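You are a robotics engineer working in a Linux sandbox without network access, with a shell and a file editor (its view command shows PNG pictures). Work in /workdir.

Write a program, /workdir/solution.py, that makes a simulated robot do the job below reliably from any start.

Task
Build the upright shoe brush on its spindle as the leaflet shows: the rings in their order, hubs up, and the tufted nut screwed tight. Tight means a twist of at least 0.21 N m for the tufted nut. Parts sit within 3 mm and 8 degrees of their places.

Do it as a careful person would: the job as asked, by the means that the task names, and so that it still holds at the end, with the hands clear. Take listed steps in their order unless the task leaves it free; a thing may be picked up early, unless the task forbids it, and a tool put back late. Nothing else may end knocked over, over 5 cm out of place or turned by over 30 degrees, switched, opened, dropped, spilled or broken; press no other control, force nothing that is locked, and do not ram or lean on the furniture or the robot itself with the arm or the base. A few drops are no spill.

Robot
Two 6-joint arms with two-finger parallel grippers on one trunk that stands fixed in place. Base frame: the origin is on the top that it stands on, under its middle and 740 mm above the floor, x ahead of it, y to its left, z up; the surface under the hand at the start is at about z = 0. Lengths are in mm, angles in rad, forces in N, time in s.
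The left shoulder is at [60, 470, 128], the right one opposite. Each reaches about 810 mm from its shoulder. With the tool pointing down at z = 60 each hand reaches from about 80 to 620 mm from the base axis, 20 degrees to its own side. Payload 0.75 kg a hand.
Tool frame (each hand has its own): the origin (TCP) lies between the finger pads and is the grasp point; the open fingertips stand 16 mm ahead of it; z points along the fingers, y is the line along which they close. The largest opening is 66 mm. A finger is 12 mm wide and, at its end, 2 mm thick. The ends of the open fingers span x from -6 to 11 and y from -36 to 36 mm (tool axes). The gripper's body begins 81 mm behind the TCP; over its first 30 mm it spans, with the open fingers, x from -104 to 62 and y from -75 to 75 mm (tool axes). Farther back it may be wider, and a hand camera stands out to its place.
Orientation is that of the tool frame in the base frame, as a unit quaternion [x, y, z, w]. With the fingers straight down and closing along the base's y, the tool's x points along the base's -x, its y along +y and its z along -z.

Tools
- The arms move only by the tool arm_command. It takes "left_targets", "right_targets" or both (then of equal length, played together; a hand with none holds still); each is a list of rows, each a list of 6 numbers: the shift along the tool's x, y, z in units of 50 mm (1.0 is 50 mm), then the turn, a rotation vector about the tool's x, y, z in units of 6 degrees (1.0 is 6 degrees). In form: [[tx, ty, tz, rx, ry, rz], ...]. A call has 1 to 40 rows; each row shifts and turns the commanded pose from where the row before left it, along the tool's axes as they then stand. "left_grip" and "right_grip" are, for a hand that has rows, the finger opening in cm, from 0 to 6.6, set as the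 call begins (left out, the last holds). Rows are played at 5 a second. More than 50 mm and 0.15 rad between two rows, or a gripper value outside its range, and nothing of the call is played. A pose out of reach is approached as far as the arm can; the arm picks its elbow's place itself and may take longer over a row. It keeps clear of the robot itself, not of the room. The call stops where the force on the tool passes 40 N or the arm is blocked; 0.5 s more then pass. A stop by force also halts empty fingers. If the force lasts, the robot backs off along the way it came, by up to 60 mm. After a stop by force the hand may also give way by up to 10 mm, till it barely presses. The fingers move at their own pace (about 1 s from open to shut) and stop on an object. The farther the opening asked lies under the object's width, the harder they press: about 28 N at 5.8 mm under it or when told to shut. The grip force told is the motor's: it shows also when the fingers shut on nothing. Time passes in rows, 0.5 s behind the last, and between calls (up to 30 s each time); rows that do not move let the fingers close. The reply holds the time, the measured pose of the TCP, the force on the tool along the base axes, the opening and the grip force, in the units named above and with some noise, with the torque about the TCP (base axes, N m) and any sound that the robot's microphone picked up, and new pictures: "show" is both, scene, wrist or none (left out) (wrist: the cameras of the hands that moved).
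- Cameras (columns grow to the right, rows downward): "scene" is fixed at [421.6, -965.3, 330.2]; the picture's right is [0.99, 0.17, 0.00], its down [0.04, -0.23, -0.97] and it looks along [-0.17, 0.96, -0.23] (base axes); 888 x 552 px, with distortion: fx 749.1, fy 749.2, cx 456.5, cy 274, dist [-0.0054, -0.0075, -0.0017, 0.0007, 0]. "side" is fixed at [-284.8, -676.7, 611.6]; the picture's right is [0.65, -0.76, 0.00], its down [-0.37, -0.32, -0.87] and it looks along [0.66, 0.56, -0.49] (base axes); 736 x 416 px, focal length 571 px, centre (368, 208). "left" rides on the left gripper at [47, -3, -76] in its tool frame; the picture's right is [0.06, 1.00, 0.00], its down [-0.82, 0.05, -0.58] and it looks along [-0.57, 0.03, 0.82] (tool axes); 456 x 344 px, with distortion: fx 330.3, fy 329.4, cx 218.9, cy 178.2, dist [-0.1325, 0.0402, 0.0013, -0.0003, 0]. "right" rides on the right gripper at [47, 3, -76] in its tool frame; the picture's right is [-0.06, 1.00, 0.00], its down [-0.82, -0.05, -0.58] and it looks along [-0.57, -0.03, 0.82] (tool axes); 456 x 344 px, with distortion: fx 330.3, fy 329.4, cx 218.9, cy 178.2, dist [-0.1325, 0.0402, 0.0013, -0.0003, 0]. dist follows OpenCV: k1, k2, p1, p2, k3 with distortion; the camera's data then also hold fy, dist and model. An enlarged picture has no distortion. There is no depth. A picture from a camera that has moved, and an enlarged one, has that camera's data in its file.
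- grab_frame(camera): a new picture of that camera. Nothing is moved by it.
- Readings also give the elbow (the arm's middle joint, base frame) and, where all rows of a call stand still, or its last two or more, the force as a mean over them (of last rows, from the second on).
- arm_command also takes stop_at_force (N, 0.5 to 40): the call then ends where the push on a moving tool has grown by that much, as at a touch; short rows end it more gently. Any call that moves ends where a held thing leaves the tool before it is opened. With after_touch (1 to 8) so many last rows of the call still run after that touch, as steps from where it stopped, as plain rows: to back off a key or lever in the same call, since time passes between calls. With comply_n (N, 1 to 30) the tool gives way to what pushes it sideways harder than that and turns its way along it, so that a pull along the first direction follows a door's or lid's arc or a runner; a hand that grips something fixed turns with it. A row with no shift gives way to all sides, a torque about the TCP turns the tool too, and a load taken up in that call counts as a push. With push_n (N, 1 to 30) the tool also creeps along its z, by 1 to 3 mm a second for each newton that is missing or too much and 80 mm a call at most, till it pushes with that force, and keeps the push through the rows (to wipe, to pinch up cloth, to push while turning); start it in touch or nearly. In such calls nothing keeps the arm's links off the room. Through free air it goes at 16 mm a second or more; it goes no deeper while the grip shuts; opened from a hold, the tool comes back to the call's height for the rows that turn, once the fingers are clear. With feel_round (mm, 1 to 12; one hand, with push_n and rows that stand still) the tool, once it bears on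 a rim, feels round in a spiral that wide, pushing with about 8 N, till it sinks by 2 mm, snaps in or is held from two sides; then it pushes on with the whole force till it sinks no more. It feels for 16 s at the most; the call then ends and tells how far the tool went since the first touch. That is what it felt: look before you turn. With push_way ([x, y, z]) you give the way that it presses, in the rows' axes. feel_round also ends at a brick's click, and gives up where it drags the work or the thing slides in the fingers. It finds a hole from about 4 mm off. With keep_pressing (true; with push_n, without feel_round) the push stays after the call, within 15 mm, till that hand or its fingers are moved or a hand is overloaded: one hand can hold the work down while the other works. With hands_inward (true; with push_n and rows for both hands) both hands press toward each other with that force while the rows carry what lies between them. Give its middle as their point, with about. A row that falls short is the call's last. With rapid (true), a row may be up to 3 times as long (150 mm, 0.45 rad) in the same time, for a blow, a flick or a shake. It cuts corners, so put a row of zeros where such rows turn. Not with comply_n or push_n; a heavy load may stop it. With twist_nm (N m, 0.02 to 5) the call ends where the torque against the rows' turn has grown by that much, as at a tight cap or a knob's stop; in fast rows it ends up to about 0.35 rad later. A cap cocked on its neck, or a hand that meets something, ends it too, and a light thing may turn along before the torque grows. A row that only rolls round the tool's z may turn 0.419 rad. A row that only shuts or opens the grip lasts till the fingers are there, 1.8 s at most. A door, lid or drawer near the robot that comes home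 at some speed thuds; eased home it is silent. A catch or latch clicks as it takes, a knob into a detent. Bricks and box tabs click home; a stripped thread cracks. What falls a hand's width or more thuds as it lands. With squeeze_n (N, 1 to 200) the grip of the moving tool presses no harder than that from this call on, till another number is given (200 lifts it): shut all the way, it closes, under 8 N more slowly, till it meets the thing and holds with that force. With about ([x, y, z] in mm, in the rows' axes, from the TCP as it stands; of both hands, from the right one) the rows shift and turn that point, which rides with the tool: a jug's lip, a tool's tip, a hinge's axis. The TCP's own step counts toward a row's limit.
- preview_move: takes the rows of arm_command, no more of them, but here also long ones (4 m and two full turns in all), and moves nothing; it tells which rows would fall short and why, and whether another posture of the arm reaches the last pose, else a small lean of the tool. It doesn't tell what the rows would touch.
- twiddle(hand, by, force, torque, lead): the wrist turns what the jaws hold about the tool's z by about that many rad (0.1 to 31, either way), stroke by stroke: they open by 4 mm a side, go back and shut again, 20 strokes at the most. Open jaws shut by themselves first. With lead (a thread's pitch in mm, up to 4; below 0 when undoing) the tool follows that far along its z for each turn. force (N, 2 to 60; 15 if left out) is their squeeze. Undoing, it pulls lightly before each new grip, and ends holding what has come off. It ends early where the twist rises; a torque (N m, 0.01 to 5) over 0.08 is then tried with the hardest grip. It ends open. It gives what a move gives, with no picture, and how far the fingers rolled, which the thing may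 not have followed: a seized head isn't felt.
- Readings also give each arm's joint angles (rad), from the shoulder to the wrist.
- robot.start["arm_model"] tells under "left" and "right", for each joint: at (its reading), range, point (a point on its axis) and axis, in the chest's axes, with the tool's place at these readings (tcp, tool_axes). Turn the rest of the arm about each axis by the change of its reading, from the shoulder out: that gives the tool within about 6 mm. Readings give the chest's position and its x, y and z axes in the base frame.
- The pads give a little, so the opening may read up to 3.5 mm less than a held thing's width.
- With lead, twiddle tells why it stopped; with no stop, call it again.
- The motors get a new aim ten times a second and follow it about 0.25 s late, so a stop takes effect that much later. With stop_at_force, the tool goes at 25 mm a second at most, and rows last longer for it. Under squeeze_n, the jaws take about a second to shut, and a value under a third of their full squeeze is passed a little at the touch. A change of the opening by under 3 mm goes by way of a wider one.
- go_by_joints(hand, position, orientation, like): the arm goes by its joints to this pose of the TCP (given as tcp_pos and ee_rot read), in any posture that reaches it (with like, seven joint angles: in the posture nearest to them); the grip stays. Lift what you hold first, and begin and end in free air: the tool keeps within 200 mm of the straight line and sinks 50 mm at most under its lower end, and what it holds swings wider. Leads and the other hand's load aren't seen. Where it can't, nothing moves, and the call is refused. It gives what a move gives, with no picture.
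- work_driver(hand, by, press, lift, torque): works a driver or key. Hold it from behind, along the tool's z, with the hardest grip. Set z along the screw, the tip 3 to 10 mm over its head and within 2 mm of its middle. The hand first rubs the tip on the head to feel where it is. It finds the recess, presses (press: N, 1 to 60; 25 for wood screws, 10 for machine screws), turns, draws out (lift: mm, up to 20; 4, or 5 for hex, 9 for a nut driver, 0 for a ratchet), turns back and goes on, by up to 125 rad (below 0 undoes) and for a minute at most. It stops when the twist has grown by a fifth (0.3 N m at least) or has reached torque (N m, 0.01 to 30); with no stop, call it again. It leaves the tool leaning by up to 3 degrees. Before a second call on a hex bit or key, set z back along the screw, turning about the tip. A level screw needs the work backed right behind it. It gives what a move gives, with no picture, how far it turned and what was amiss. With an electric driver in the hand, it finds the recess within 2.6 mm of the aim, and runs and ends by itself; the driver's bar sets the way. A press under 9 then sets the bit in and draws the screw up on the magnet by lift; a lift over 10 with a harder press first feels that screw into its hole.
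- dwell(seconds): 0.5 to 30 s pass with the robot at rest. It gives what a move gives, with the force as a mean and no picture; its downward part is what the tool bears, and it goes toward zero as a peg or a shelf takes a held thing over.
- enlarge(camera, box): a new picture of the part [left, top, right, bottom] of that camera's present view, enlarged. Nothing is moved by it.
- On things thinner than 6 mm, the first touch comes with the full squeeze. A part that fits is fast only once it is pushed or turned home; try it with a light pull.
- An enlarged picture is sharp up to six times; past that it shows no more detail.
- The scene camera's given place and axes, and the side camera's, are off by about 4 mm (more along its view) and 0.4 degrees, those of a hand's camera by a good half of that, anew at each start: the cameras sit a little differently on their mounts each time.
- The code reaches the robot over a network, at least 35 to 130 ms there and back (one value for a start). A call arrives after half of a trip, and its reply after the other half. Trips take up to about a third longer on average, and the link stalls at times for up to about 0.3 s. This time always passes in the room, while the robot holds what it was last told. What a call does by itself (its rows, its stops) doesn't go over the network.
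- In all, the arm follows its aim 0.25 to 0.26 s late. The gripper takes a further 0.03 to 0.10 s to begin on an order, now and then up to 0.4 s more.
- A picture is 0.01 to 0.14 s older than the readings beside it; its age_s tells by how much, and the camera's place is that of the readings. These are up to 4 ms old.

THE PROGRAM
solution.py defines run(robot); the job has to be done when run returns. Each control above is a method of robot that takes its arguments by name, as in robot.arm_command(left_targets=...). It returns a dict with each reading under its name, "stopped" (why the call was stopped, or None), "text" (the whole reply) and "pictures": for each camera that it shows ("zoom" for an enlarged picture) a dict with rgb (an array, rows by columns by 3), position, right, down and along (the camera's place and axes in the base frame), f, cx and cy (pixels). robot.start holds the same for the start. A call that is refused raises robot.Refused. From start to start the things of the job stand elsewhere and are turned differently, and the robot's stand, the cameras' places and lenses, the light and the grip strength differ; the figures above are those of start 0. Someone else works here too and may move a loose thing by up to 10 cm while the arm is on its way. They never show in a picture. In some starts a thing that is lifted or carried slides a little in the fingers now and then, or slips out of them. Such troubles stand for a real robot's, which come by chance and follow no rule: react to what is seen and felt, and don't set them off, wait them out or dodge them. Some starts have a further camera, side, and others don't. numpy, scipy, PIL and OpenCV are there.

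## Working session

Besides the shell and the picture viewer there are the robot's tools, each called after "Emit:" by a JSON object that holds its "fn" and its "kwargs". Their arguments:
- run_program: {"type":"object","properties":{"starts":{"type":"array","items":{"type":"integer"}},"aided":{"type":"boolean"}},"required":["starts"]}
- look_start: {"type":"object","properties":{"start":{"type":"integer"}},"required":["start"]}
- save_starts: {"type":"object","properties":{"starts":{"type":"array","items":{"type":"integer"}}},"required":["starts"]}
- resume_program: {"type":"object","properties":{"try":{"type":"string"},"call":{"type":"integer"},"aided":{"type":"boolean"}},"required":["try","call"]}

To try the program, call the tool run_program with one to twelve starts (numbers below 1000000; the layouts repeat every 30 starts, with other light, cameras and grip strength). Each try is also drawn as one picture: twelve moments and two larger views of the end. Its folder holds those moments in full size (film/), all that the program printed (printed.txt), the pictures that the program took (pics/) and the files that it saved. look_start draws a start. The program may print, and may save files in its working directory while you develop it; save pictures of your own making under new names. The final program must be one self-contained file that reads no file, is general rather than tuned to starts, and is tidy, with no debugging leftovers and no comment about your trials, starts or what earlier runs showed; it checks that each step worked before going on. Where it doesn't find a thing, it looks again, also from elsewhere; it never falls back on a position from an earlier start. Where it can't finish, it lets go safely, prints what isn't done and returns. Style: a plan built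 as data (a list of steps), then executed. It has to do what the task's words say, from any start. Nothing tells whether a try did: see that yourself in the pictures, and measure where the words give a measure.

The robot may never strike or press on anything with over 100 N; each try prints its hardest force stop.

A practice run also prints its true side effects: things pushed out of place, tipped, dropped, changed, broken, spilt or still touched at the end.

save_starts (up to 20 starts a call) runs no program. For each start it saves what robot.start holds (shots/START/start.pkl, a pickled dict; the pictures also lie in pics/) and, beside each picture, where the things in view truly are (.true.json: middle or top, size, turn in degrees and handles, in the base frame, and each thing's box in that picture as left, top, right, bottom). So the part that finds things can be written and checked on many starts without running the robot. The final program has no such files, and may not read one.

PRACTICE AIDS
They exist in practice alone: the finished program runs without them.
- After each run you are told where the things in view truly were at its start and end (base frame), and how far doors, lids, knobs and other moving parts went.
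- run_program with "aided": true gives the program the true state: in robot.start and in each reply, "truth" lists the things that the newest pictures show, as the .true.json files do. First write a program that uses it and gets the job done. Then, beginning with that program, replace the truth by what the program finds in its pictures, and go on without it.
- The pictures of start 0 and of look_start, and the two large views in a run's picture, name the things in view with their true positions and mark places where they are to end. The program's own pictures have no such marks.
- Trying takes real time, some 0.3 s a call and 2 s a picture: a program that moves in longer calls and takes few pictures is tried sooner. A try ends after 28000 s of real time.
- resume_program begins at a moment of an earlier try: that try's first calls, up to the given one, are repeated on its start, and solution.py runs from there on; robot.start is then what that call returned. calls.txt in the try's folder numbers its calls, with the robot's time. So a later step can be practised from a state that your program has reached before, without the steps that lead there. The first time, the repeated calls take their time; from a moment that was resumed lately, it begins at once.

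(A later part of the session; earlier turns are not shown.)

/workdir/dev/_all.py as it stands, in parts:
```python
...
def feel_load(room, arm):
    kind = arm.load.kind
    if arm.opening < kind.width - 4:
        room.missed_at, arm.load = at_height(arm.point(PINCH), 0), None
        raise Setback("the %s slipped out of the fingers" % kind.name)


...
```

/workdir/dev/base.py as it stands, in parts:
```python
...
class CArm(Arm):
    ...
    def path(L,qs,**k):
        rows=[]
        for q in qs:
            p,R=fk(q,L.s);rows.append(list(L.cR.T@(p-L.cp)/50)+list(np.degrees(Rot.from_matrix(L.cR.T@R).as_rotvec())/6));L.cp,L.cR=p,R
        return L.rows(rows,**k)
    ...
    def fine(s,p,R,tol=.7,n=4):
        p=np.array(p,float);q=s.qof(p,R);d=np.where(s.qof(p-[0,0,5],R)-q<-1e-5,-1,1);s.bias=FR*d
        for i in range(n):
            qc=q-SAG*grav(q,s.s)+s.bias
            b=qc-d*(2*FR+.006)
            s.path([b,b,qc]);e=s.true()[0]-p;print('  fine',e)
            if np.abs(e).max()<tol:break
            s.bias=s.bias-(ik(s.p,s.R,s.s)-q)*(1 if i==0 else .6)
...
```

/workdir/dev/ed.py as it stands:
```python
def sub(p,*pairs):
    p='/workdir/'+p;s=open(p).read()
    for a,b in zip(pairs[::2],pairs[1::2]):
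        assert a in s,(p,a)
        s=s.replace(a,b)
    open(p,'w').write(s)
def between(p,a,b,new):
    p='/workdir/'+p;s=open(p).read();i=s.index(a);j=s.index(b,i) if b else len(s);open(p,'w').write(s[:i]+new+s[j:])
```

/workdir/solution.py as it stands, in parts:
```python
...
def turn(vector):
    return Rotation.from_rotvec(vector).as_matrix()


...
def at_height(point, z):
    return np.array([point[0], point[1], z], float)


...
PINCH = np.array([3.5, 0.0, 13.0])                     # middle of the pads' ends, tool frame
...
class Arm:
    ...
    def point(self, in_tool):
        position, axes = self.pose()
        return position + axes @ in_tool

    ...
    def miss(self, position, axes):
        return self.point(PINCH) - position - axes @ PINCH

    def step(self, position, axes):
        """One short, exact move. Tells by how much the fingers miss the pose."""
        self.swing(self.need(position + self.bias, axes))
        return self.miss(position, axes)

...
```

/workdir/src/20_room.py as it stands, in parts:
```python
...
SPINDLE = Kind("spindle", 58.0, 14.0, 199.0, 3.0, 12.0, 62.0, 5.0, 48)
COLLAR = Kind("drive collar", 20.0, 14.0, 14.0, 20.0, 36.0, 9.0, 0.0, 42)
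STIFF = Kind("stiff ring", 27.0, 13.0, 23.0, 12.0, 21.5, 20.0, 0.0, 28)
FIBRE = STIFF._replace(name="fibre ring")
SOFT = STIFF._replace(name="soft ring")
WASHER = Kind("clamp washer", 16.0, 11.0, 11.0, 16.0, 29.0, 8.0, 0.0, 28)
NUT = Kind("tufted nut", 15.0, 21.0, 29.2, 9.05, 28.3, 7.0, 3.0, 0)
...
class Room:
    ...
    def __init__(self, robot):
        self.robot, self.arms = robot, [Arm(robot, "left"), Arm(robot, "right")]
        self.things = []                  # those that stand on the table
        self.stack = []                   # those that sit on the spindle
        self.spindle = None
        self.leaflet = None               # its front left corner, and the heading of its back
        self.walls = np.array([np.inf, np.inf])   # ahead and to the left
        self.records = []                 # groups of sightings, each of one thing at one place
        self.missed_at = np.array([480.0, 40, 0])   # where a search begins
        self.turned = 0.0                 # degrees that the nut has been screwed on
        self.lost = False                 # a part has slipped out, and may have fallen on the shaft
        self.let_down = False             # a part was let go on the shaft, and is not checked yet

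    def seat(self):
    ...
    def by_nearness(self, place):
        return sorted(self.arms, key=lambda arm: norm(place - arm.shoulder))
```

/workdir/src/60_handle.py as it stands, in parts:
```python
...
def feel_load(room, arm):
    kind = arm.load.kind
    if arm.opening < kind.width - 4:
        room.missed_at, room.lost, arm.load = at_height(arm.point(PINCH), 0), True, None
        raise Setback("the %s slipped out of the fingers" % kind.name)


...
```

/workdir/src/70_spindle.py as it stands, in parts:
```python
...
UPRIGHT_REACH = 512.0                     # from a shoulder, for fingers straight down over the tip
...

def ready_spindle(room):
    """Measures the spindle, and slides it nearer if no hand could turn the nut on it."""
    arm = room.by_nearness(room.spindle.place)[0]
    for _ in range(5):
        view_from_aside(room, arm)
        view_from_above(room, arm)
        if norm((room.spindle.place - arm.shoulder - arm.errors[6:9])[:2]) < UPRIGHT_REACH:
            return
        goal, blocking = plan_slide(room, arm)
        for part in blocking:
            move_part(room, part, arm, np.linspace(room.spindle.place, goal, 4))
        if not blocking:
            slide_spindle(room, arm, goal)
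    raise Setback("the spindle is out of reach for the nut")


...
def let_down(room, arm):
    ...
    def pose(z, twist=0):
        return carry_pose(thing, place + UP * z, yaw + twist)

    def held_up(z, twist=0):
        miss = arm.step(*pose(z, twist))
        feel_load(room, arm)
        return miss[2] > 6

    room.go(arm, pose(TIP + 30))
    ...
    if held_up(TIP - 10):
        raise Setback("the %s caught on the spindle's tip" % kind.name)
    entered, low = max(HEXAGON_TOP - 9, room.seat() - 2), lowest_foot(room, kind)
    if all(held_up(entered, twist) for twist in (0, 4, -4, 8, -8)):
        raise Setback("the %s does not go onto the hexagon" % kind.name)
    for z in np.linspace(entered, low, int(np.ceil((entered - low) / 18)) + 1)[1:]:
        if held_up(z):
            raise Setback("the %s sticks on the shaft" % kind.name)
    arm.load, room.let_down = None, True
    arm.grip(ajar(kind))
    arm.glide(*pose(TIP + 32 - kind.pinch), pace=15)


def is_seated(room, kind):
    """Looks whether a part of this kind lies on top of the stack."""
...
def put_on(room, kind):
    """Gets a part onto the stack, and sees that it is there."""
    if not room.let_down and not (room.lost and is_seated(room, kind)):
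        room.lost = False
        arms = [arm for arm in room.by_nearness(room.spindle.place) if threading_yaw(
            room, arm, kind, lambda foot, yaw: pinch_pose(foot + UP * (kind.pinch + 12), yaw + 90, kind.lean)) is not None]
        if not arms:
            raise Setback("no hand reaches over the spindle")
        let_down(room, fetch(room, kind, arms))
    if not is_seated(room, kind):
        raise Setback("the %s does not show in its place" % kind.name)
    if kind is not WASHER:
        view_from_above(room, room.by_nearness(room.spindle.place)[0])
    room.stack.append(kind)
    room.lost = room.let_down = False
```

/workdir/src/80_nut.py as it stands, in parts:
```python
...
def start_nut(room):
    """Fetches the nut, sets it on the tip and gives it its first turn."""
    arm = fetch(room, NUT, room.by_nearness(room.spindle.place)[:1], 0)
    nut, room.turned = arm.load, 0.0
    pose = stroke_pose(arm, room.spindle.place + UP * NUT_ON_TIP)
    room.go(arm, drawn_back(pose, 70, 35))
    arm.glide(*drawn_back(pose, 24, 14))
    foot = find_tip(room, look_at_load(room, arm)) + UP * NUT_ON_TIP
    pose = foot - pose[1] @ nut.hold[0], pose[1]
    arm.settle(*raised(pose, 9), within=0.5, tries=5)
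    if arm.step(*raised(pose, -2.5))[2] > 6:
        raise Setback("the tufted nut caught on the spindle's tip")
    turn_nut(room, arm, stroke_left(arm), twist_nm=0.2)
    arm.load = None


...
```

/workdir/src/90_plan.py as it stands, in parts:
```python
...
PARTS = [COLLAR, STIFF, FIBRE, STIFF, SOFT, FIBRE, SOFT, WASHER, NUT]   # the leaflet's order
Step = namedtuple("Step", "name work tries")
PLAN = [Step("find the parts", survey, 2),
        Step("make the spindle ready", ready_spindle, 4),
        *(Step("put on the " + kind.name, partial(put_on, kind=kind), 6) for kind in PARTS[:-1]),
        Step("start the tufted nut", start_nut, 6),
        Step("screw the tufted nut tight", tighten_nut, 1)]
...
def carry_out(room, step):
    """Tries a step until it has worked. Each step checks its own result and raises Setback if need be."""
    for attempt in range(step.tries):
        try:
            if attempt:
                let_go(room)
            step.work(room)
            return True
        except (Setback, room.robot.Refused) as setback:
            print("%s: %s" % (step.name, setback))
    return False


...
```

Emit:
{"fn": "run_program", "kwargs": {"starts": [0,1,3,5,7,8,12,27], "aided": true}}

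```text
start 0: the program ran to its end; ended at 427 s after 332 calls; force stops 0; side effects: none; picture: runs/024_start0/film.png
truly, at the start (base frame, mm): brush spindle middle [419.0, 84.0, 100.0], turned 6.0 degrees; drive collar middle [194.0, -206.0, 7.0], turned -75.0 degrees; stiff brush ring middle [311.0, -259.0, 12.0], turned 21.0 degrees; fibre brush ring middle [146.0, -31.0, 12.0], turned 122.0 degrees; stiff brush ring middle [536.0, 186.0, 12.0], turned -95.0 degrees; soft brush ring middle [245.0, -62.0, 12.0], turned -144.0 degrees; fibre brush ring middle [180.0, -331.0, 12.0], turned 50.0 degrees; soft brush ring middle [250.0, 197.0, 12.0], turned -151.0 degrees; clamp washer middle [285.0, -134.0, 6.0], turned -171.0 degrees; tufted nut middle [322.0, -83.0, 16.0], turned 88.0 degrees; leaflet middle [535.0, -310.0, 133.0], turned -98.0 degrees
truly, at the end (base frame, mm): brush spindle middle [395.0, 112.0, 100.0], turned 10.0 degrees; drive collar middle [395.0, 112.0, 33.0], turned 131.0 degrees; stiff brush ring middle [395.0, 112.0, 51.0], turned -110.0 degrees; fibre brush ring middle [395.0, 112.0, 74.0], turned -172.0 degrees; stiff brush ring middle [395.0, 112.0, 97.0], turned -110.0 degrees; soft brush ring middle [395.0, 112.0, 166.0], turned -108.0 degrees; fibre brush ring middle [395.0, 112.0, 143.0], turned -50.0 degrees; soft brush ring middle [395.0, 112.0, 120.0], turned 10.0 degrees; clamp washer middle [395.0, 112.0, 183.0], turned -169.0 degrees; tufted nut middle [322.0, -83.0, 16.0], turned 88.0 degrees; leaflet middle [535.0, -310.0, 133.0], turned -98.0 degrees
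put on the fibre ring: the fibre ring is not where it was seen
CRASH 
    return _carry(room, step)
  File "solution.py", line 1389, in carry_out
    step.work(room)
    ~~~~~~~~~^^^^^^
  File "solution.py", line 1310, in start_nut
    arm = fetch(room, NUT, room.by_nearness(room.spindle.place)[:1], 0)
TypeError: fetch() takes 3 positional arguments but 4 were given

start 1: the program ran to its end; ended at 372 s after 300 calls; force stops 0; side effects: none; picture: runs/024_start1/film.png
truly, at the start (base frame, mm): brush spindle middle [264.0, 87.0, 100.0], turned -87.0 degrees; drive collar middle [120.0, -140.0, 7.0], turned -120.0 degrees; stiff brush ring middle [198.0, -181.0, 12.0], turned 8.0 degrees; fibre brush ring middle [92.0, -14.0, 12.0], turned 94.0 degrees; stiff brush ring middle [126.0, 98.0, 12.0], turned -60.0 degrees; soft brush ring middle [-80.0, -93.0, 12.0], turned 89.0 degrees; fibre brush ring middle [126.0, -267.0, 12.0], turned -165.0 degrees; soft brush ring middle [182.0, 360.0, 12.0], turned 36.0 degrees; clamp washer middle [84.0, 224.0, 6.0], turned -151.0 degrees; tufted nut middle [176.0, -354.0, 16.0], turned -75.0 degrees; leaflet middle [391.0, -249.0, 133.0], turned -100.0 degrees
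truly, at the end (base frame, mm): brush spindle middle [208.0, 10.0, 100.0], turned -87.0 degrees; drive collar middle [208.0, 10.0, 33.0], turned -145.0 degrees; stiff brush ring middle [208.0, 11.0, 51.0], turned -87.0 degrees; fibre brush ring middle [208.0, 11.0, 143.0], turned 97.0 degrees; stiff brush ring middle [208.0, 10.0, 97.0], turned -25.0 degrees; soft brush ring middle [208.0, 10.0, 166.0], turned 96.0 degrees; fibre brush ring middle [208.0, 10.0, 74.0], turned -92.0 degrees; soft brush ring middle [208.0, 10.0, 120.0], turned -147.0 degrees; clamp washer middle [208.0, 10.0, 183.0], turned 33.0 degrees; tufted nut middle [176.0, -354.0, 16.0], turned -75.0 degrees; leaflet middle [391.0, -249.0, 133.0], turned -100.0 degrees
make the spindle ready: the spindle's tip is not to be made out
make the spindle ready: the spindle is not where it was seen
CRASH 
    return _carry(room, step)
  File "solution.py", line 1389, in carry_out
    step.work(room)
    ~~~~~~~~~^^^^^^
  File "solution.py", line 1310, in start_nut
    arm = fetch(room, NUT, room.by_nearness(room.spindle.place)[:1], 0)
TypeError: fetch() takes 3 positional arguments but 4 were given

start 3: the program ran to its end; ended at 374 s after 288 calls; force stops 0; side effects: none; picture: runs/024_start3/film.png
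truly, at the start (base frame, mm): brush spindle middle [233.0, -27.0, 100.0], turned -85.0 degrees; drive collar middle [215.0, -207.0, 7.0], turned -3.0 degrees; stiff brush ring middle [140.0, -160.0, 12.0], turned -90.0 degrees; fibre brush ring middle [230.0, 152.0, 12.0], turned 178.0 degrees; stiff brush ring middle [329.0, 253.0, 12.0], turned -100.0 degrees; soft brush ring middle [24.0, -187.0, 12.0], turned 69.0 degrees; fibre brush ring middle [77.0, 74.0, 12.0], turned -99.0 degrees; soft brush ring middle [98.0, -70.0, 12.0], turned -88.0 degrees; clamp washer middle [380.0, 145.0, 6.0], turned 90.0 degrees; tufted nut middle [22.0, 212.0, 16.0], turned 102.0 degrees; leaflet middle [437.0, -258.0, 133.0], turned -98.0 degrees
truly, at the end (base frame, mm): brush spindle middle [233.0, -27.0, 100.0], turned -85.0 degrees; drive collar middle [233.0, -27.0, 33.0], turned 156.0 degrees; stiff brush ring middle [233.0, -27.0, 97.0], turned -145.0 degrees; fibre brush ring middle [233.0, -27.0, 74.0], turned -25.0 degrees; stiff brush ring middle [233.0, -27.0, 51.0], turned 96.0 degrees; soft brush ring middle [233.0, -27.0, 120.0], turned -24.0 degrees; fibre brush ring middle [233.0, -27.0, 143.0], turned 34.0 degrees; soft brush ring middle [233.0, -27.0, 166.0], turned -84.0 degrees; clamp washer middle [233.0, -27.0, 183.0], turned -86.0 degrees; tufted nut middle [22.0, 212.0, 16.0], turned 102.0 degrees; leaflet middle [437.0, -258.0, 133.0], turned -98.0 degrees
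CRASH 
    return _carry(room, step)
  File "solution.py", line 1389, in carry_out
    step.work(room)
    ~~~~~~~~~^^^^^^
  File "solution.py", line 1310, in start_nut
    arm = fetch(room, NUT, room.by_nearness(room.spindle.place)[:1], 0)
TypeError: fetch() takes 3 positional arguments but 4 were given

start 5: the program ran to its end; ended at 550 s after 408 calls; force stops 0; side effects: none; picture: runs/024_start5/film.png
truly, at the start (base frame, mm): brush spindle middle [170.0, 100.0, 100.0], turned 22.0 degrees; drive collar middle [296.0, -161.0, 7.0], turned 122.0 degrees; stiff brush ring middle [221.0, -336.0, 12.0], turned -16.0 degrees; fibre brush ring middle [170.0, -26.0, 12.0], turned -78.0 degrees; stiff brush ring middle [283.0, 367.0, 12.0], turned 112.0 degrees; soft brush ring middle [97.0, -292.0, 12.0], turned 142.0 degrees; fibre brush ring middle [190.0, -147.0, 12.0], turned 70.0 degrees; soft brush ring middle [390.0, 174.0, 12.0], turned 108.0 degrees; clamp washer middle [428.0, 281.0, 6.0], turned -47.0 degrees; tufted nut middle [299.0, 54.0, 16.0], turned 12.0 degrees; leaflet middle [478.0, -235.0, 133.0], turned -97.0 degrees
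truly, at the end (base frame, mm): brush spindle middle [170.0, 100.0, 100.0], turned 22.0 degrees; drive collar middle [169.0, 100.0, 33.0], turned -37.0 degrees; stiff brush ring middle [170.0, 99.0, 97.0], turned 142.0 degrees; fibre brush ring middle [170.0, 100.0, 143.0], turned 141.0 degrees; stiff brush ring middle [170.0, 99.0, 51.0], turned 21.0 degrees; soft brush ring middle [169.0, 100.0, 166.0], turned -97.0 degrees; fibre brush ring middle [170.0, 99.0, 74.0], turned -158.0 degrees; soft brush ring middle [170.0, 99.0, 120.0], turned 22.0 degrees; clamp washer middle [170.0, 100.0, 183.0], turned -158.0 degrees; tufted nut middle [299.0, 54.0, 16.0], turned 12.0 degrees; leaflet middle [478.0, -235.0, 133.0], turned -97.0 degrees
put on the drive collar: the drive collar slipped out of the fingers
put on the fibre ring: the fibre ring slipped out of the fingers
put on the soft ring: the soft ring sticks on the shaft
put on the fibre ring: the fibre ring sticks on the shaft
put on the fibre ring: the fibre ring sticks on the shaft
CRASH 
    return _carry(room, step)
  File "solution.py", line 1389, in carry_out
    step.work(room)
    ~~~~~~~~~^^^^^^
  File "solution.py", line 1310, in start_nut
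    arm = fetch(room, NUT, room.by_nearness(room.spindle.place)[:1], 0)
TypeError: fetch() takes 3 positional arguments but 4 were given

start 7: the program ran to its end; ended at 456 s after 349 calls; force stops 0; side effects: none; picture: runs/024_start7/film.png
truly, at the start (base frame, mm): brush spindle middle [499.0, 84.0, 100.0], turned -42.0 degrees; drive collar middle [228.0, 22.0, 7.0], turned -63.0 degrees; stiff brush ring middle [318.0, -113.0, 12.0], turned -30.0 degrees; fibre brush ring middle [132.0, 246.0, 12.0], turned -51.0 degrees; stiff brush ring middle [517.0, 263.0, 12.0], turned 94.0 degrees; soft brush ring middle [410.0, -71.0, 12.0], turned -106.0 degrees; fibre brush ring middle [302.0, -323.0, 12.0], turned -112.0 degrees; soft brush ring middle [344.0, 78.0, 12.0], turned 109.0 degrees; clamp washer middle [373.0, 311.0, 6.0], turned 132.0 degrees; tufted nut middle [365.0, 223.0, 16.0], turned 80.0 degrees; leaflet middle [585.0, -279.0, 133.0], turned -98.0 degrees
truly, at the end (base frame, mm): brush spindle middle [436.0, 130.0, 100.0], turned -40.0 degrees; drive collar middle [436.0, 130.0, 33.0], turned -100.0 degrees; stiff brush ring middle [436.0, 130.0, 97.0], turned 19.0 degrees; fibre brush ring middle [436.0, 130.0, 143.0], turned -162.0 degrees; stiff brush ring middle [436.0, 130.0, 51.0], turned 79.0 degrees; soft brush ring middle [436.0, 130.0, 166.0], turned -100.0 degrees; fibre brush ring middle [436.0, 130.0, 74.0], turned -43.0 degrees; soft brush ring middle [436.0, 130.0, 120.0], turned 17.0 degrees; clamp washer middle [436.0, 130.0, 183.0], turned -41.0 degrees; tufted nut middle [365.0, 223.0, 16.0], turned 80.0 degrees; leaflet middle [585.0, -279.0, 133.0], turned -98.0 degrees
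make the spindle ready: the spindle's tip is not to be made out
make the spindle ready: the spindle is not where it was seen
CRASH 
    return _carry(room, step)
  File "solution.py", line 1389, in carry_out
    step.work(room)
    ~~~~~~~~~^^^^^^
  File "solution.py", line 1310, in start_nut
    arm = fetch(room, NUT, room.by_nearness(room.spindle.place)[:1], 0)
TypeError: fetch() takes 3 positional arguments but 4 were given

start 8: the program ran to its end; ended at 403 s after 321 calls; force stops 0; side effects: none; picture: runs/024_start8/film.png
truly, at the start (base frame, mm): brush spindle middle [109.0, 278.0, 100.0], turned -147.0 degrees; drive collar middle [144.0, -207.0, 7.0], turned 149.0 degrees; stiff brush ring middle [253.0, -338.0, 12.0], turned -54.0 degrees; fibre brush ring middle [281.0, 45.0, 12.0], turned -16.0 degrees; stiff brush ring middle [298.0, 142.0, 12.0], turned 161.0 degrees; soft brush ring middle [103.0, -29.0, 12.0], turned -166.0 degrees; fibre brush ring middle [119.0, -316.0, 12.0], turned -162.0 degrees; soft brush ring middle [334.0, 265.0, 12.0], turned -65.0 degrees; clamp washer middle [218.0, -88.0, 6.0], turned 25.0 degrees; tufted nut middle [43.0, -223.0, 16.0], turned 151.0 degrees; leaflet middle [427.0, -275.0, 133.0], turned -95.0 degrees
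truly, at the end (base frame, mm): brush spindle middle [109.0, 278.0, 100.0], turned -147.0 degrees; drive collar middle [109.0, 278.0, 33.0], turned -87.0 degrees; stiff brush ring middle [109.0, 278.0, 97.0], turned 33.0 degrees; fibre brush ring middle [109.0, 278.0, 74.0], turned 33.0 degrees; stiff brush ring middle [109.0, 278.0, 51.0], turned 152.0 degrees; soft brush ring middle [109.0, 278.0, 166.0], turned 92.0 degrees; fibre brush ring middle [109.0, 278.0, 143.0], turned 30.0 degrees; soft brush ring middle [109.0, 278.0, 120.0], turned -86.0 degrees; clamp washer middle [109.0, 278.0, 183.0], turned -87.0 degrees; tufted nut middle [43.0, -223.0, 16.0], turned 151.0 degrees; leaflet middle [427.0, -275.0, 133.0], turned -95.0 degrees
CRASH 
    return _carry(room, step)
  File "solution.py", line 1389, in carry_out
    step.work(room)
    ~~~~~~~~~^^^^^^
  File "solution.py", line 1310, in start_nut
    arm = fetch(room, NUT, room.by_nearness(room.spindle.place)[:1], 0)
TypeError: fetch() takes 3 positional arguments but 4 were given

start 12: the program ran to its end; ended at 1651 s after 903 calls; force stops 0; side effects: none; picture: runs/024_start12/film.png
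truly, at the start (base frame, mm): brush spindle middle [377.0, -73.0, 100.0], turned 163.0 degrees; drive collar middle [336.0, -314.0, 7.0], turned -40.0 degrees; stiff brush ring middle [366.0, -227.0, 12.0], turned -152.0 degrees; fibre brush ring middle [317.0, 239.0, 12.0], turned 148.0 degrees; stiff brush ring middle [461.0, 172.0, 12.0], turned -47.0 degrees; soft brush ring middle [261.0, -263.0, 12.0], turned -6.0 degrees; fibre brush ring middle [199.0, -87.0, 12.0], turned -54.0 degrees; soft brush ring middle [166.0, 47.0, 12.0], turned 115.0 degrees; clamp washer middle [448.0, 85.0, 6.0], turned -29.0 degrees; tufted nut middle [264.0, 39.0, 16.0], turned -73.0 degrees; leaflet middle [598.0, -248.0, 133.0], turned -100.0 degrees
truly, at the end (base frame, mm): brush spindle middle [395.0, -91.0, 100.0], turned 162.0 degrees; drive collar middle [394.0, -91.0, 33.0], turned -138.0 degrees; stiff brush ring middle [395.0, -91.0, 51.0], turned 101.0 degrees; fibre brush ring middle [395.0, -91.0, 143.0], turned -18.0 degrees; stiff brush ring middle [394.0, -91.0, 97.0], turned 102.0 degrees; soft brush ring middle [394.0, -91.0, 120.0], turned -138.0 degrees; fibre brush ring middle [395.0, -91.0, 74.0], turned 41.0 degrees; soft brush ring middle [394.0, -91.0, 166.0], turned 43.0 degrees; clamp washer middle [432.0, 278.0, 15.0], turned -71.0 degrees; tufted nut middle [264.0, 39.0, 16.0], turned -73.0 degrees; leaflet middle [598.0, -248.0, 133.0], turned -100.0 degrees
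make the spindle ready: the spindle is not where it was seen
put on the clamp washer: the clamp washer slipped out of the fingers
put on the clamp washer: no clamp washer was found on the table
put on the clamp washer: no clamp washer was found on the table
put on the clamp washer: no clamp washer was found on the table
put on the clamp washer: no clamp washer was found on the table
put on the clamp washer: no clamp washer was found on the table
not done: put on the clamp washer; start the tufted nut; screw the tufted nut tight

start 27: the program ran to its end; ended at 448 s after 343 calls; force stops 0; side effects: none; picture: runs/024_start27/film.png
truly, at the start (base frame, mm): brush spindle middle [87.0, -157.0, 100.0], turned -17.0 degrees; drive collar middle [280.0, 18.0, 7.0], turned -75.0 degrees; stiff brush ring middle [335.0, -218.0, 12.0], turned -178.0 degrees; fibre brush ring middle [331.0, 232.0, 12.0], turned 74.0 degrees; stiff brush ring middle [443.0, 181.0, 12.0], turned -49.0 degrees; soft brush ring middle [235.0, 98.0, 12.0], turned 4.0 degrees; fibre brush ring middle [245.0, -119.0, 12.0], turned -1.0 degrees; soft brush ring middle [151.0, 162.0, 12.0], turned 36.0 degrees; clamp washer middle [566.0, 154.0, 6.0], turned 106.0 degrees; tufted nut middle [338.0, 309.0, 16.0], turned -159.0 degrees; leaflet middle [521.0, -172.0, 133.0], turned -97.0 degrees
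truly, at the end (base frame, mm): brush spindle middle [87.0, -157.0, 100.0], turned -17.0 degrees; drive collar middle [88.0, -157.0, 33.0], turned 163.0 degrees; stiff brush ring middle [87.0, -157.0, 51.0], turned 163.0 degrees; fibre brush ring middle [87.0, -157.0, 143.0], turned -77.0 degrees; stiff brush ring middle [88.0, -157.0, 97.0], turned 103.0 degrees; soft brush ring middle [87.0, -157.0, 166.0], turned 164.0 degrees; fibre brush ring middle [87.0, -157.0, 74.0], turned -17.0 degrees; soft brush ring middle [88.0, -157.0, 120.0], turned 163.0 degrees; clamp washer middle [88.0, -157.0, 183.0], turned 163.0 degrees; tufted nut middle [338.0, 309.0, 16.0], turned -159.0 degrees
CRASH 
    return _carry(room, step)
  File "solution.py", line 1389, in carry_out
    step.work(room)
    ~~~~~~~~~^^^^^^
  File "solution.py", line 1310, in start_nut
    arm = fetch(room, NUT, room.by_nearness(room.spindle.place)[:1], 0)
TypeError: fetch() takes 3 positional arguments but 4 were given
```

```bash
cd /workdir; python -m pyflakes --version; python -m pylint --version; grep -h -B8 -A3 "SETBACK" runs/024_start5/trace.txt | cut -c1-150; echo ======; grep -h -m2 -B9 -A3 "SETBACK" runs/024_start12/trace.txt | cut -c1-150; echo =====; sed -n 1,18p runs/024_start1/trace.txt | cut -c1-150;  sed -n 1,14p runs/024_start7/trace.txt | cut -c1-150; grep -h '!TXT\|!REF' runs/024_*/trace.txt | cut -c12-140 | sed 's/^ *//' | sort | uniq -c
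```

```text
  60.3 #38 >pick  right <drive collar [ 291.2 -160.6]> (271.96 42)
  60.3 #38   >inspect_part  right <drive collar [ 291.2 -160.6]> (271.96 42)
  62.1 #40     fit inspect_part f004 sup 0.99 d [-0.09  0.11  0.7 ] turn [-0.  -0.   2.1] at [ 291.1 -160.4    0.7]
  64.0 #42   step [ 291.8 -160.9   22.4] miss [ 0.7 -0.4  1.4] F [1.1 1.7 4.3] w 55.00
  64.8 #43   step [ 291.  -160.4   11. ] miss [-0.1  0.2  2. ] F [2.5 2.1 3.2] w 55.00
  66.0 #44   grip 0 w 36.10 N 32.90 tw 0.10 [ 290.8 -160.5    9.3]
  67.6 #45       truth 1:((295,-160,7),119,0)
  67.6 #45   glide [ 290.7 -161.2   53.6] miss [-0.33 -0.6  -0.36] F [-0.2 -0.5 -5.3] w 0.00
  67.6 #45   !SETBACK the drive collar slipped out of the fingers
  67.6 #45 >let_go 
  69.2 #46   grip 50 w 49.50 N 0.00 tw -0.09 [ 291.4 -161.6   56. ]
  70.2 #47   glide [ 291.1 -162.    65.3] miss [-0.21 -0.45  0.28] F [-0.1 -1.2 -5.4] w 49.50
======
   0.0 #0 ===== find the parts 0
  38.5 #30 ===== make the spindle ready 10
  38.5 #30 >view_from_aside  right
  49.3 #32       truth 0:((435,-54,100),160,0)
  49.3 #33   fit view_from_aside f001 sup 0.10 d [13.6  9.1 -0. ] turn [-0.    0.    0.03] at [386.2 -63.9  -0. ]
  49.3 #33   fit view_from_aside f001 sup 0.09 d [-1.4 -2.3  0. ] turn [-0.  0. -0.] at [384.8 -66.3  -0. ]
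  49.3 #33   >look_over  [372.5 -73.1   0. ]
  51.1 #35   !SETBACK the spindle is not where it was seen
  51.1 #35 >let_go 
  51.1 #35 >view_from_aside  right
  53.0 #37   fit view_from_aside f002 sup 0.77 d [-0.42 -0.38  0.  ] turn [-0.   0.  -0.4] at [429.7 -53.5   0. ]
--
 440.8 #334     step [442.5  83.8   8.3] miss [ 0.34 -0.65  0.34] F [ 2.3 -0.2  2.9] w 48.30
 442.0 #335         truth 8:((449,84,6),-29,0)
 442.0 #335     grip 0 w 28.80 N 33.40 tw 0.07 [442.3  83.4   8.1]
 443.6 #336         truth 8:((448,86,44),-29,1)
 443.6 #336     glide [441.3  85.1  48.8] miss [-0.9  0.6 -4.2] F [ 0.4  1.  -5.8] w 28.80
 443.6 #337     fit look_at_load f056 sup 0.84 d [ 0.1  0.3 -2.7] turn [-0.  -0.  -0.5] at [441.6  85.9  38.3]
 443.6 #337   >put_down  left ([220. -60.   0.] [200. -40.   0.] [200. -60.   0.] [160.  80.   0.] [180. -20.   0.] [160.  60.   0.])
 446.2 #338     !TXT heard: thud | stopped in row 9 (left hand): the held thing left the tool; the commanded pose is now the measured one
 446.2 #338         truth 8:((432,278,15),-71,90)
 446.2 #338     !SETBACK the clamp washer slipped out of the fingers
 446.2 #338 >let_go 
 447.6 #339   grip 50 w 50.20 N 0.10 tw -0.11 [351.9  -8.9 202.4]
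 447.6 #339 >view_from_aside  right
=====
   0.0 #0 ===== find the parts 0
  38.4 #30 ===== make the spindle ready 10
  38.4 #30 >view_from_aside  left
  49.1 #33   fit view_from_aside f001 sup 0.61 d [ 1.   0.2 -0. ] turn [0.   0.   0.27] at [264.   88.2  -0. ]
  49.1 #33   fit view_from_aside f001 sup 0.99 d [-0.51 -0.66  0.  ] turn [-0.   -0.   -0.03] at [263.5  87.5  -0. ]
  49.1 #33 >view_from_above  left
  50.6 #34       truth 0:((225,34,100),-87,0)
  50.6 #35   fit view_from_above f002 sup 0.11 d [-7.  -0.6 -0. ] turn [ 0.  -0.  10.7] at [256.5  86.9  -0. ]
  50.6 #35   !SETBACK the spindle's tip is not to be made out
  50.6 #35 >let_go 
  50.6 #35 >view_from_aside  left
  52.4 #36       truth 0:((208,10,100),-87,0)
  52.4 #37   fit view_from_aside f003 sup 0.07 d [16.3 15.9 -0. ] turn [ 0.   -0.    0.02] at [279.8 103.5  -0. ]
  52.4 #37   fit view_from_aside f003 sup 0.09 d [ 5.  -4.2 -0. ] turn [0. 0. 0.] at [284.8  99.2  -0. ]
  52.4 #37   >look_over  [263.5  87.5   0. ]
  53.9 #39   !SETBACK the spindle is not where it was seen
  53.9 #39 >let_go 
  53.9 #39 >view_from_aside  left
   0.0 #0 ===== find the parts 0
  40.4 #30 ===== make the spindle ready 10
  40.4 #30 >view_from_aside  left
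  53.9 #33   fit view_from_aside f001 sup 0.67 d [ 0.14  0.84 -0.  ] turn [0.   0.   0.11] at [496.2  87.8  -0. ]
  53.9 #33   fit view_from_aside f001 sup 0.88 d [ 0.1  -0.34  0.  ] turn [-0.   -0.   -0.03] at [496.3  87.5  -0. ]
  53.9 #33 >view_from_above  left
  55.8 #35   fit view_from_above f002 sup 0.85 d [-0.35  0.01  0.  ] turn [ 0.   0.  17.8] at [496.   87.5   0. ]
  55.8 #35 >slide_spindle  left [437.4 139.    0. ]
  69.3 #38   glide [500.7  85.2  73.1] miss [3.1 2.5 1.1] F [ 1.9 -1.2  4.5] w 44.20
  71.0 #40   step [498.1  82.4  63.4] miss [ 0.5 -0.3  1.4] F [ 1.7 -1.2  4.5] w 44.20
  72.3 #41   grip 0 w 11.80 N 33.00 tw -0.03 [497.9  82.8  62.2]
  78.4 #42       truth 0:((447,137,100),-41,0)
  78.4 #42   glide [445.9 136.5  62.6] miss [7.  2.3 0.6] F [ 18.4 -12.5  -8.4] w 11.80
  79.4 #43       truth 0:((444,140,100),-41,0)
      1 !TXT heard: thud | stopped (right hand): the held thing left the tool; the commanded pose is now the measured one
      1 !TXT heard: thud | stopped in row 9 (left hand): the held thing left the tool; the commanded pose is now the measured one
python3.13: No module named pyflakes
python3.13: No module named pylint
```

```bash
cd /workdir && grep -a -c . runs/024_start5/trace.txt; grep -h -B7 -A2 "left the tool" runs/024_start5/trace.txt | cut -c1-150; echo; grep -h -B10 ">let_go" runs/024_start5/trace.txt | tail -36 | grep -v truth| cut -c1-130; echo ====; sed -n 15,34p runs/024_start7/trace.txt | cut -c1-150; echo; grep -h "fit look_at_load" runs/024_*/trace.txt | python -c "
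import sys,re,numpy as np
R=[[float(x) for x in re.findall(r'-?\d+\.\d*',l.split('sup')[1])] for l in sys.stdin];R=np.array(R);np.set_printoptions(precision=1,suppress=True)
print(len(R),np.percentile(R[:,0],[0,5,50]));print(R[(np.abs(R[:,1:4]).max(1)>1.5)|(abs(R[:,6])>3)|(R[:,0]<.55)][:,[0,1,2,3,6,9]])"; grep -h "seat " runs/024_*/trace.txt | awk '{printf "%s %s %s|", substr($4,1,2),$6,$7}'; echo; grep -h "fit find_tip" runs/024_*/trace.txt | awk '{printf "%s ",$7}'
```

```text
466
 182.7 #129   glide [ 183.5 -146.    65.1] miss [-1.1  0.2  0.1] F [-0.4 -1.1 -4.9] w 21.30
 182.7 #130   fit look_at_load f020 sup 0.71 d [ 0.42  0.82 -0.21] turn [0.   0.   0.09] at [ 183.3 -145.7   44.3]
 189.9 #133 step [165.8 100.2 238.5] miss [ 0.9  0.8 -1.7] F [ 3.  17.4  5. ] w 20.90
 189.9 #134 fit look_at_load f021 sup 0.76 d [ 0.3  0.5 -6.9] turn [ 0.  -0.   0.4] at [165.3 100.1 210.4]
 189.9 #134 fit find_tip f021 sup 0.93 d [-0.76 -0.72  0.  ] turn [ 0.    0.   -0.07] at [163.7 100.1   0. ]
 191.7 #136 step [165.2 100.8 231.4] miss [ 1.1  1.  -3.6] F [ 2.9 12.9  2.3] w 20.90
 193.4 #138 step [164.1 100.2 236.7] miss [-0.1  0.4  1.6] F [ 3.3 18.8  5.7] w 2.20
 194.1 #139 !TXT heard: thud | stopped (right hand): the held thing left the tool; the commanded pose is now the measured one
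 194.9 #140 step [163.6  99.8 236.4] miss [-0.5  0.   1.4] F [ 1.6 20.3  6.5] w 0.00
 196.6 #142 step [164.3  99.5 235.6] miss [ 0.16 -0.28  0.63] F [ 2.8 20.2  6.6] w 0.00

--
 289.4 #201 step [165.3  98.9 235.5] miss [ 0.7  0.3 -4.4] F [ 2.3  8.5 -0.5] w 21.30
 291.1 #203 step [165.1  98.9 241.8] miss [0.5 0.3 1.9] F [ 2.6 19.9  6.4] w 21.30
 291.1 #204 fit look_at_load f034 sup 0.65 d [ 0.3  0.3 -2.1] turn [0.  0.  1.6] at [165.1  98.8 218.8]
 291.1 #204 fit find_tip f034 sup 0.81 d [-1.2 -0.7  0. ] turn [ 0.   -0.   -0.04] at [163.2 100.    0. ]
 293.0 #206 step [163.1 100.2 230.9] miss [-0.34  0.78  0.95] F [ 1.4 15.1  3. ] w 21.30
 294.6 #208 step [163.6  99.5 230.5] miss [0.14 0.12 0.51] F [ 2.6 16.7  5.5] w 21.30
 295.5 #209 step [162.9  99.7 213.9] miss [-0.5  0.3  1.9] F [ 1.9 19.8  4.9] w 21.30
 296.4 #210 step [163.5 100.4 197.9] miss [0.1 1.  4.5] F [ 2.6 19.1  3.3] w 21.30
 297.2 #211 step [163.6 100.4 182.6] miss [0.2 1.  4.4] F [ 3.3 19.   2.9] w 21.30
 298.0 #212 step [163.7  99.9 171.4] miss [0.3 0.5 8.5] F [ 2.3 10.   3.6] w 21.30
 298.0 #212 >let_go 
--
 370.9 #267 fit look_at_load f045 sup 0.73 d [-0.07 -0.06 -0.1 ] turn [-0.   0.   1.3] at [164.4  97.  218.8]
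 370.9 #267 fit find_tip f045 sup 0.91 d [-1.5 -0.6  0. ] turn [ 0.   -0.   -0.06] at [163.2  99.9   0. ]
 372.8 #269 step [162.8 100.6 227.2] miss [-1.3  0.4 -1. ] F [ 2.1 18.5  5.7] w 21.30
 374.4 #271 step [165.1 100.2 229. ] miss [0.96 0.04 0.83] F [ 2.1 18.5  5.8] w 21.30
 376.0 #273 step [164.4 100.1 227.7] miss [ 0.24 -0.11 -0.48] F [ 2.2 19.6  6.2] w 21.30
 376.9 #274 step [163.9 100.1 211. ] miss [-0.18 -0.05  0.84] F [ 2.9 19.9  4.7] w 21.30
 377.8 #275 step [163.9 100.6 193.8] miss [-0.2  0.4  2.1] F [ 2.8 18.8  3.4] w 21.30
 378.6 #276 step [163.8 100.3 182.1] miss [-0.3  0.1  3.1] F [ 1.9 19.   3.3] w 21.30
 379.4 #277 step [164.  100.3 172. ] miss [-0.1  0.1  5.7] F [ 2.7 12.1  3.5] w 21.30
 380.4 #278 step [164.2 100.5 160.5] miss [0.1 0.3 6.8] F [0.9 3.5 3.8] w 21.30
 380.4 #278 >let_go 
--
 412.4 #300 step [165.3  99.1 237.7] miss [ 0.8  1.  -2.3] F [ 1.9 19.6  7. ] w 21.30
 414.1 #302 step [165.   97.5 240.2] miss [ 0.45 -0.54  0.2 ] F [ 2.7 19.8  7.2] w 21.30
 414.1 #303 fit look_at_load f049 sup 0.73 d [ 0.8  1.2 -4.4] turn [-0.   -0.    0.38] at [165.8  98.7 215. ]
 414.1 #303 fit find_tip f049 sup 0.91 d [-1.4 -0.6  0. ] turn [ 0.    0.   -0.08] at [163.3  99.9   0. ]
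 415.9 #305 step [162.4  97.7 233.2] miss [-0.22 -0.38  0.85] F [ 2.5 19.5  6. ] w 21.30
 416.8 #306 step [161.5  98.3 215.5] miss [-1.1  0.2  1.1] F [ 2.4 20.3  4.9] w 21.30
 417.6 #307 step [162.   98.1 198.6] miss [-0.6  0.   2.7] F [ 3.  18.5  4.9] w 21.30
 418.5 #308 step [162.2  98.3 186.4] miss [-0.4  0.3  3.2] F [ 3.7 19.4  3.5] w 21.30
 419.3 #309 step [162.1  98.2 173.9] miss [-0.5  0.2  3.4] F [ 2.4 14.9  2.3] w 21.30
 420.1 #310 step [162.4  98.5 165.8] miss [-0.2  0.4  8. ] F [0.6 4.1 3.4] w 21.30
 420.1 #310 >let_go 
====
  79.4 #43   glide [443.  139.5  62.6] miss [6.9 2.8 0.6] F [ 17.6 -12.3  -7.7] w 11.80
  80.7 #44       truth 0:((444,141,100),-41,0)
  80.7 #44   glide [442.3 139.8  62.5] miss [-0.44  0.41  0.46] F [-6.   0.7 -0.9] w 11.80
  81.9 #45   grip 44 w 43.80 N 0.00 tw 0.14 [442.5 140.2  62.5]
  85.0 #46   glide [443.1 141.8 232.2] miss [0.4 2.4 0.2] F [ 0.2  0.7 -6.6] w 43.80
  85.0 #46 >view_from_aside  left
  86.2 #48   fit view_from_aside f003 sup 0.70 d [-0.67 -0.67 -0.  ] turn [0.   0.   0.48] at [440.5 143.5  -0. ]
  86.2 #48   fit view_from_aside f003 sup 0.99 d [ 0.27 -0.23  0.  ] turn [-0.   -0.   -0.07] at [440.8 143.3  -0. ]
  86.2 #48 >view_from_above  left
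  87.9 #49       truth 0:((474,99,100),-39,0)
  87.9 #50   fit view_from_above f004 sup 0.13 d [ 5.9  5.3 -0. ] turn [-0.  -0.   4.3] at [446.7 148.6  -0. ]
  87.9 #50   !SETBACK the spindle's tip is not to be made out
  87.9 #50 >let_go 
  87.9 #50 >view_from_aside  left
  89.8 #52   fit view_from_aside f005 sup 0.11 d [ -2.4 -11.   -0. ] turn [0.   0.   0.03] at [438.4 132.3  -0. ]
  89.8 #52   fit view_from_aside f005 sup 0.25 d [ 1.4  6.  -0. ] turn [-0. -0. -0.] at [439.8 138.3  -0. ]
  89.8 #52   >look_over  [440.8 143.3   0. ]
  91.4 #54   !SETBACK the spindle is not where it was seen
  91.4 #54 >let_go 
  91.4 #54 >view_from_aside  left

156 [0.6 0.6 0.7]
[[  0.8   0.9  -1.2   1.8  -0.1  43. ]
 [  0.7   0.   -0.   -2.9  -0.4 215.9]
 [  0.8  -0.   -1.6  -0.1   0.5  41.8]
 [  0.7   0.    0.   -4.7  -0.5 214.1]
 [  0.7  -1.1   2.3   0.8  -0.7  42.6]
 [  0.7   0.8  -0.3   2.   -0.8  43.8]
 [  0.8   0.1   0.3  -2.7  -0.5  38.3]
 [  0.7  -0.1  -0.3  -4.4  -0.1 214.3]
 [  0.6  -1.1   1.6   0.5   0.2  36.8]
 [  0.6   0.2   0.4  -6.1  -0.1 211. ]
 [  0.8   0.3   0.5  -6.9   0.4 210.4]
 [  0.7   0.3   0.3  -2.1   1.6 218.8]
 [  0.7   0.8   1.2  -4.4   0.4 215. ]
 [  0.7   0.1   0.2  -3.5  -0.5 215.3]
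 [  0.8   0.1   0.1  -5.4   0.1 212.9]]
dr 0.84 -3.90|st 0.67 -1.60|fi 0.65 -0.90|st 0.64 -0.00|so 0.69 -0.90|fi 0.65 0.10|so 0.77 -0.80|cl 0.98 -0.60|dr 0.84 -1.80|st 0.71 -0.90|fi 0.62 0.40|st 0.73 -0.40|so 0.72 -0.70|fi 0.68 -0.10|so 0.82 -0.30|cl 0.98 -0.40|dr 0.87 -1.20|st 0.68 -1.30|fi 0.68 0.80|st 0.61 -0.00|so 0.71 -1.10|fi 0.70 0.60|so 0.77 -0.60|cl 0.23 -2.80|dr 0.84 0.90|st 0.70 -0.40|fi 0.69 0.50|st 0.62 -0.20|so 0.66 -0.70|fi 0.72 -0.30|so 0.79 -1.00|cl 0.86 -1.80|dr 0.86 -0.90|st 0.73 -0.20|fi 0.72 -1.10|st 0.71 0.10|so 0.68 -0.40|fi 0.77 0.60|so 0.81 -0.50|cl 0.90 -0.40|dr 0.33 -12.00|dr 0.86 -2.10|st 0.69 0.50|fi 0.64 0.60|fi 0.66 -1.20|st 0.63 -0.70|so 0.70 -0.10|fi 0.68 -0.30|so 0.74 -1.20|cl 0.87 -1.30|dr 0.85 -1.70|st 0.63 0.80|fi 0.67 -0.30|st 0.69 0.70|so 0.75 -0.00|fi 0.70 -0.70|so 0.77 -1.20|cl 0.98 -0.40|dr 0.85 3.90|st 0.69 -1.80|fi 0.65 2.20|st 0.66 1.30|so 0.67 -0.30|fi 0.72 -0.20|so 0.76 -1.00|cl 0.96 -1.40|
0.82 0.95 0.96 0.96 0.92 0.92 0.93 0.67 0.88 0.93 0.85 0.95 0.92 0.89 0.94 0.74 0.90 0.96 0.94 0.95 0.94 0.95 0.94 0.74 0.96 0.96 0.98 0.96 0.96 0.97 0.76 0.92 0.91 0.93 0.95 0.94 0.90 0.94 0.77 0.88 0.93 0.93 0.92 0.81 0.85 0.91 0.91 0.93 0.93 0.64 0.92 0.95 0.91 0.97 0.96 0.96 0.92 0.68 0.84 0.97 0.86 0.88 0.96 0.82 0.97 0.81 
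```

```bash
cd /workdir
python - <<'E'
import sys;sys.path.insert(0,'dev')
from ed import *
sub('src/20_room.py','36.0, 9.0, 0.0, 42','36.0, 8.0, 0.0, 42','21.5, 20.0, 0.0, 28','21.5, 19.0, 0.0, 28','29.0, 8.0, 0.0, 28','29.0, 7.0, 0.0, 28',
'''        self.lost = False                 # a part has slipped out, and may have fallen on the shaft
        self.let_down = False             # a part was let go on the shaft, and is not checked yet
''','''        self.unsure = False               # after a setback, until the spindle has been looked at
''')
sub('src/60_handle.py','room.missed_at, room.lost, arm.load = at_height(arm.point(PINCH), 0), True, None','room.missed_at, arm.load = at_height(arm.point(PINCH), 0), None')
sub('src/90_plan.py','room.missed_at, room.lost, arm.load = at_height(arm.point(PINCH), 0), True, None','room.missed_at, arm.load = at_height(arm.point(PINCH), 0), None',
'''            print("%s: %s" % (step.name, setback))
''','''            print("%s: %s" % (step.name, setback))
            room.unsure = True
''')
sub('src/80_nut.py','[:1], 0)','[:1])','''its first turn."""
''','''its first turn."""
    if room.unsure:
        ready_spindle(room)
''')
sub('src/70_spindle.py','''        miss = arm.step(*pose(z, twist))
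        feel_load(room, arm)
        return miss[2] > 6
''','''        short = arm.step(*pose(z, twist))[2]
        stuck = short > 5 and short - arm.step(*pose(z - 6, twist))[2] < -4
        feel_load(room, arm)
        return stuck
''','''< UPRIGHT_REACH:
            return
''','''< UPRIGHT_REACH:
            room.unsure = False
            return
''','''    if not room.let_down and not (room.lost and is_seated(room, kind)):
        room.lost = False
''','''    if not (room.unsure and is_seated(room, kind)):
        if room.unsure:
            ready_spindle(room)
''','''    room.lost = room.let_down = False
''','''    room.unsure = not within_upright_reach(room)
''','''        if norm((room.spindle.place - arm.shoulder - arm.errors[6:9])[:2]) < UPRIGHT_REACH:
''','''        if within_upright_reach(room):
''','''def ready_spindle(room):''','''def within_upright_reach(room):
    arm = room.by_nearness(room.spindle.place)[0]
    return norm((room.spindle.place - arm.shoulder - arm.errors[6:9])[:2]) < UPRIGHT_REACH


def ready_spindle(room):''','''    arm = room.by_nearness(room.spindle.place)[0]
    for _ in range(5):
''','''    for _ in range(5):
        arm = room.by_nearness(room.spindle.place)[0]
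''','arm.load, room.let_down = None, True','arm.load = None')
E
cat > dev/lint.py <<'E'
# crude check of solution.py: undefined names, wrong argument counts, unused names, long lines
import ast,builtins,sys,re
src=open(sys.argv[1] if len(sys.argv)>1 else '/workdir/solution.py').read().split('# ======== development')[0];t=ast.parse(src)
defs={n.name:n for n in t.body if isinstance(n,ast.FunctionDef)};meths={}
for c in t.body:
    if isinstance(c,ast.ClassDef):
        for m in c.body:
            if isinstance(m,ast.FunctionDef):meths.setdefault(m.name,[]).append(m)
def stored(n):return {x.id for x in ast.walk(n) if isinstance(x,ast.Name) and not isinstance(x.ctx,ast.Load)}|{x.arg for x in ast.walk(n) if isinstance(x,ast.arg)}|{x.name for x in ast.walk(n) if isinstance(x,(ast.FunctionDef,ast.ExceptHandler))}
G=set(dir(builtins))|{'trace'}
for n in t.body:
    if isinstance(n,(ast.FunctionDef,ast.ClassDef)):G.add(n.name)
    elif isinstance(n,(ast.Import,ast.ImportFrom)):G|={a.asname or a.name for a in n.names}
    else:G|=stored(n)
for f in list(defs.values())+sum(meths.values(),[]):
    L=stored(f);used={x.id for x in ast.walk(f) if isinstance(x,ast.Name) and isinstance(x.ctx,ast.Load)}
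    for x in used-L-G:print('undefined',x,'in',f.name)
    for x in L-used-{f.name,'_','self',None}:print('unused local',x,'in',f.name)
def fits(f,c,skip):
    a=f.args;n=len(a.args)-skip;g=len(c.args)
    return (g<=n or a.vararg) and g+len(c.keywords)>=n-len(a.defaults) and (a.kwarg or all(k.arg in[x.arg for x in a.args] for k in c.keywords))
for c in ast.walk(t):
    if isinstance(c,ast.Call) and not any(isinstance(a,ast.Starred) for a in c.args):
        if isinstance(c.func,ast.Name) and c.func.id in defs and not fits(defs[c.func.id],c,0):print('args',c.func.id,c.lineno)
        if isinstance(c.func,ast.Attribute) and c.func.attr in meths and not ast.unparse(c.func).startswith('np.') and not any(fits(m,c,1) for m in meths[c.func.attr]):print('args',c.func.attr,c.lineno)
attrs={x.attr for x in ast.walk(t) if isinstance(x,ast.Attribute) and not isinstance(x.ctx,ast.Load)}|set(meths)
for x in ast.walk(t):
    if isinstance(x,ast.Attribute) and isinstance(x.value,ast.Name) and x.value.id in('room','arm','self','view','thing','spindle','nut') and x.attr not in attrs:print('attr',x.attr,x.lineno)
for g in (G-set(dir(builtins))-{'run','trace'})|set(meths)-{'__init__'}:
    if len(re.findall(r'\b%s\b'%g,src))<2:print('unused',g)
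E
cat > dev/x_nut.py <<'E'

def _fake(room): room.stack = PARTS[:-1]
PLAN[2:-2] = [Step("fake", _fake, 1)]
E
dev/build.sh dev/trace.py dev/x_nut.py; python dev/lint.py
```

```text
1512 solution.py
unused LOOSE
```

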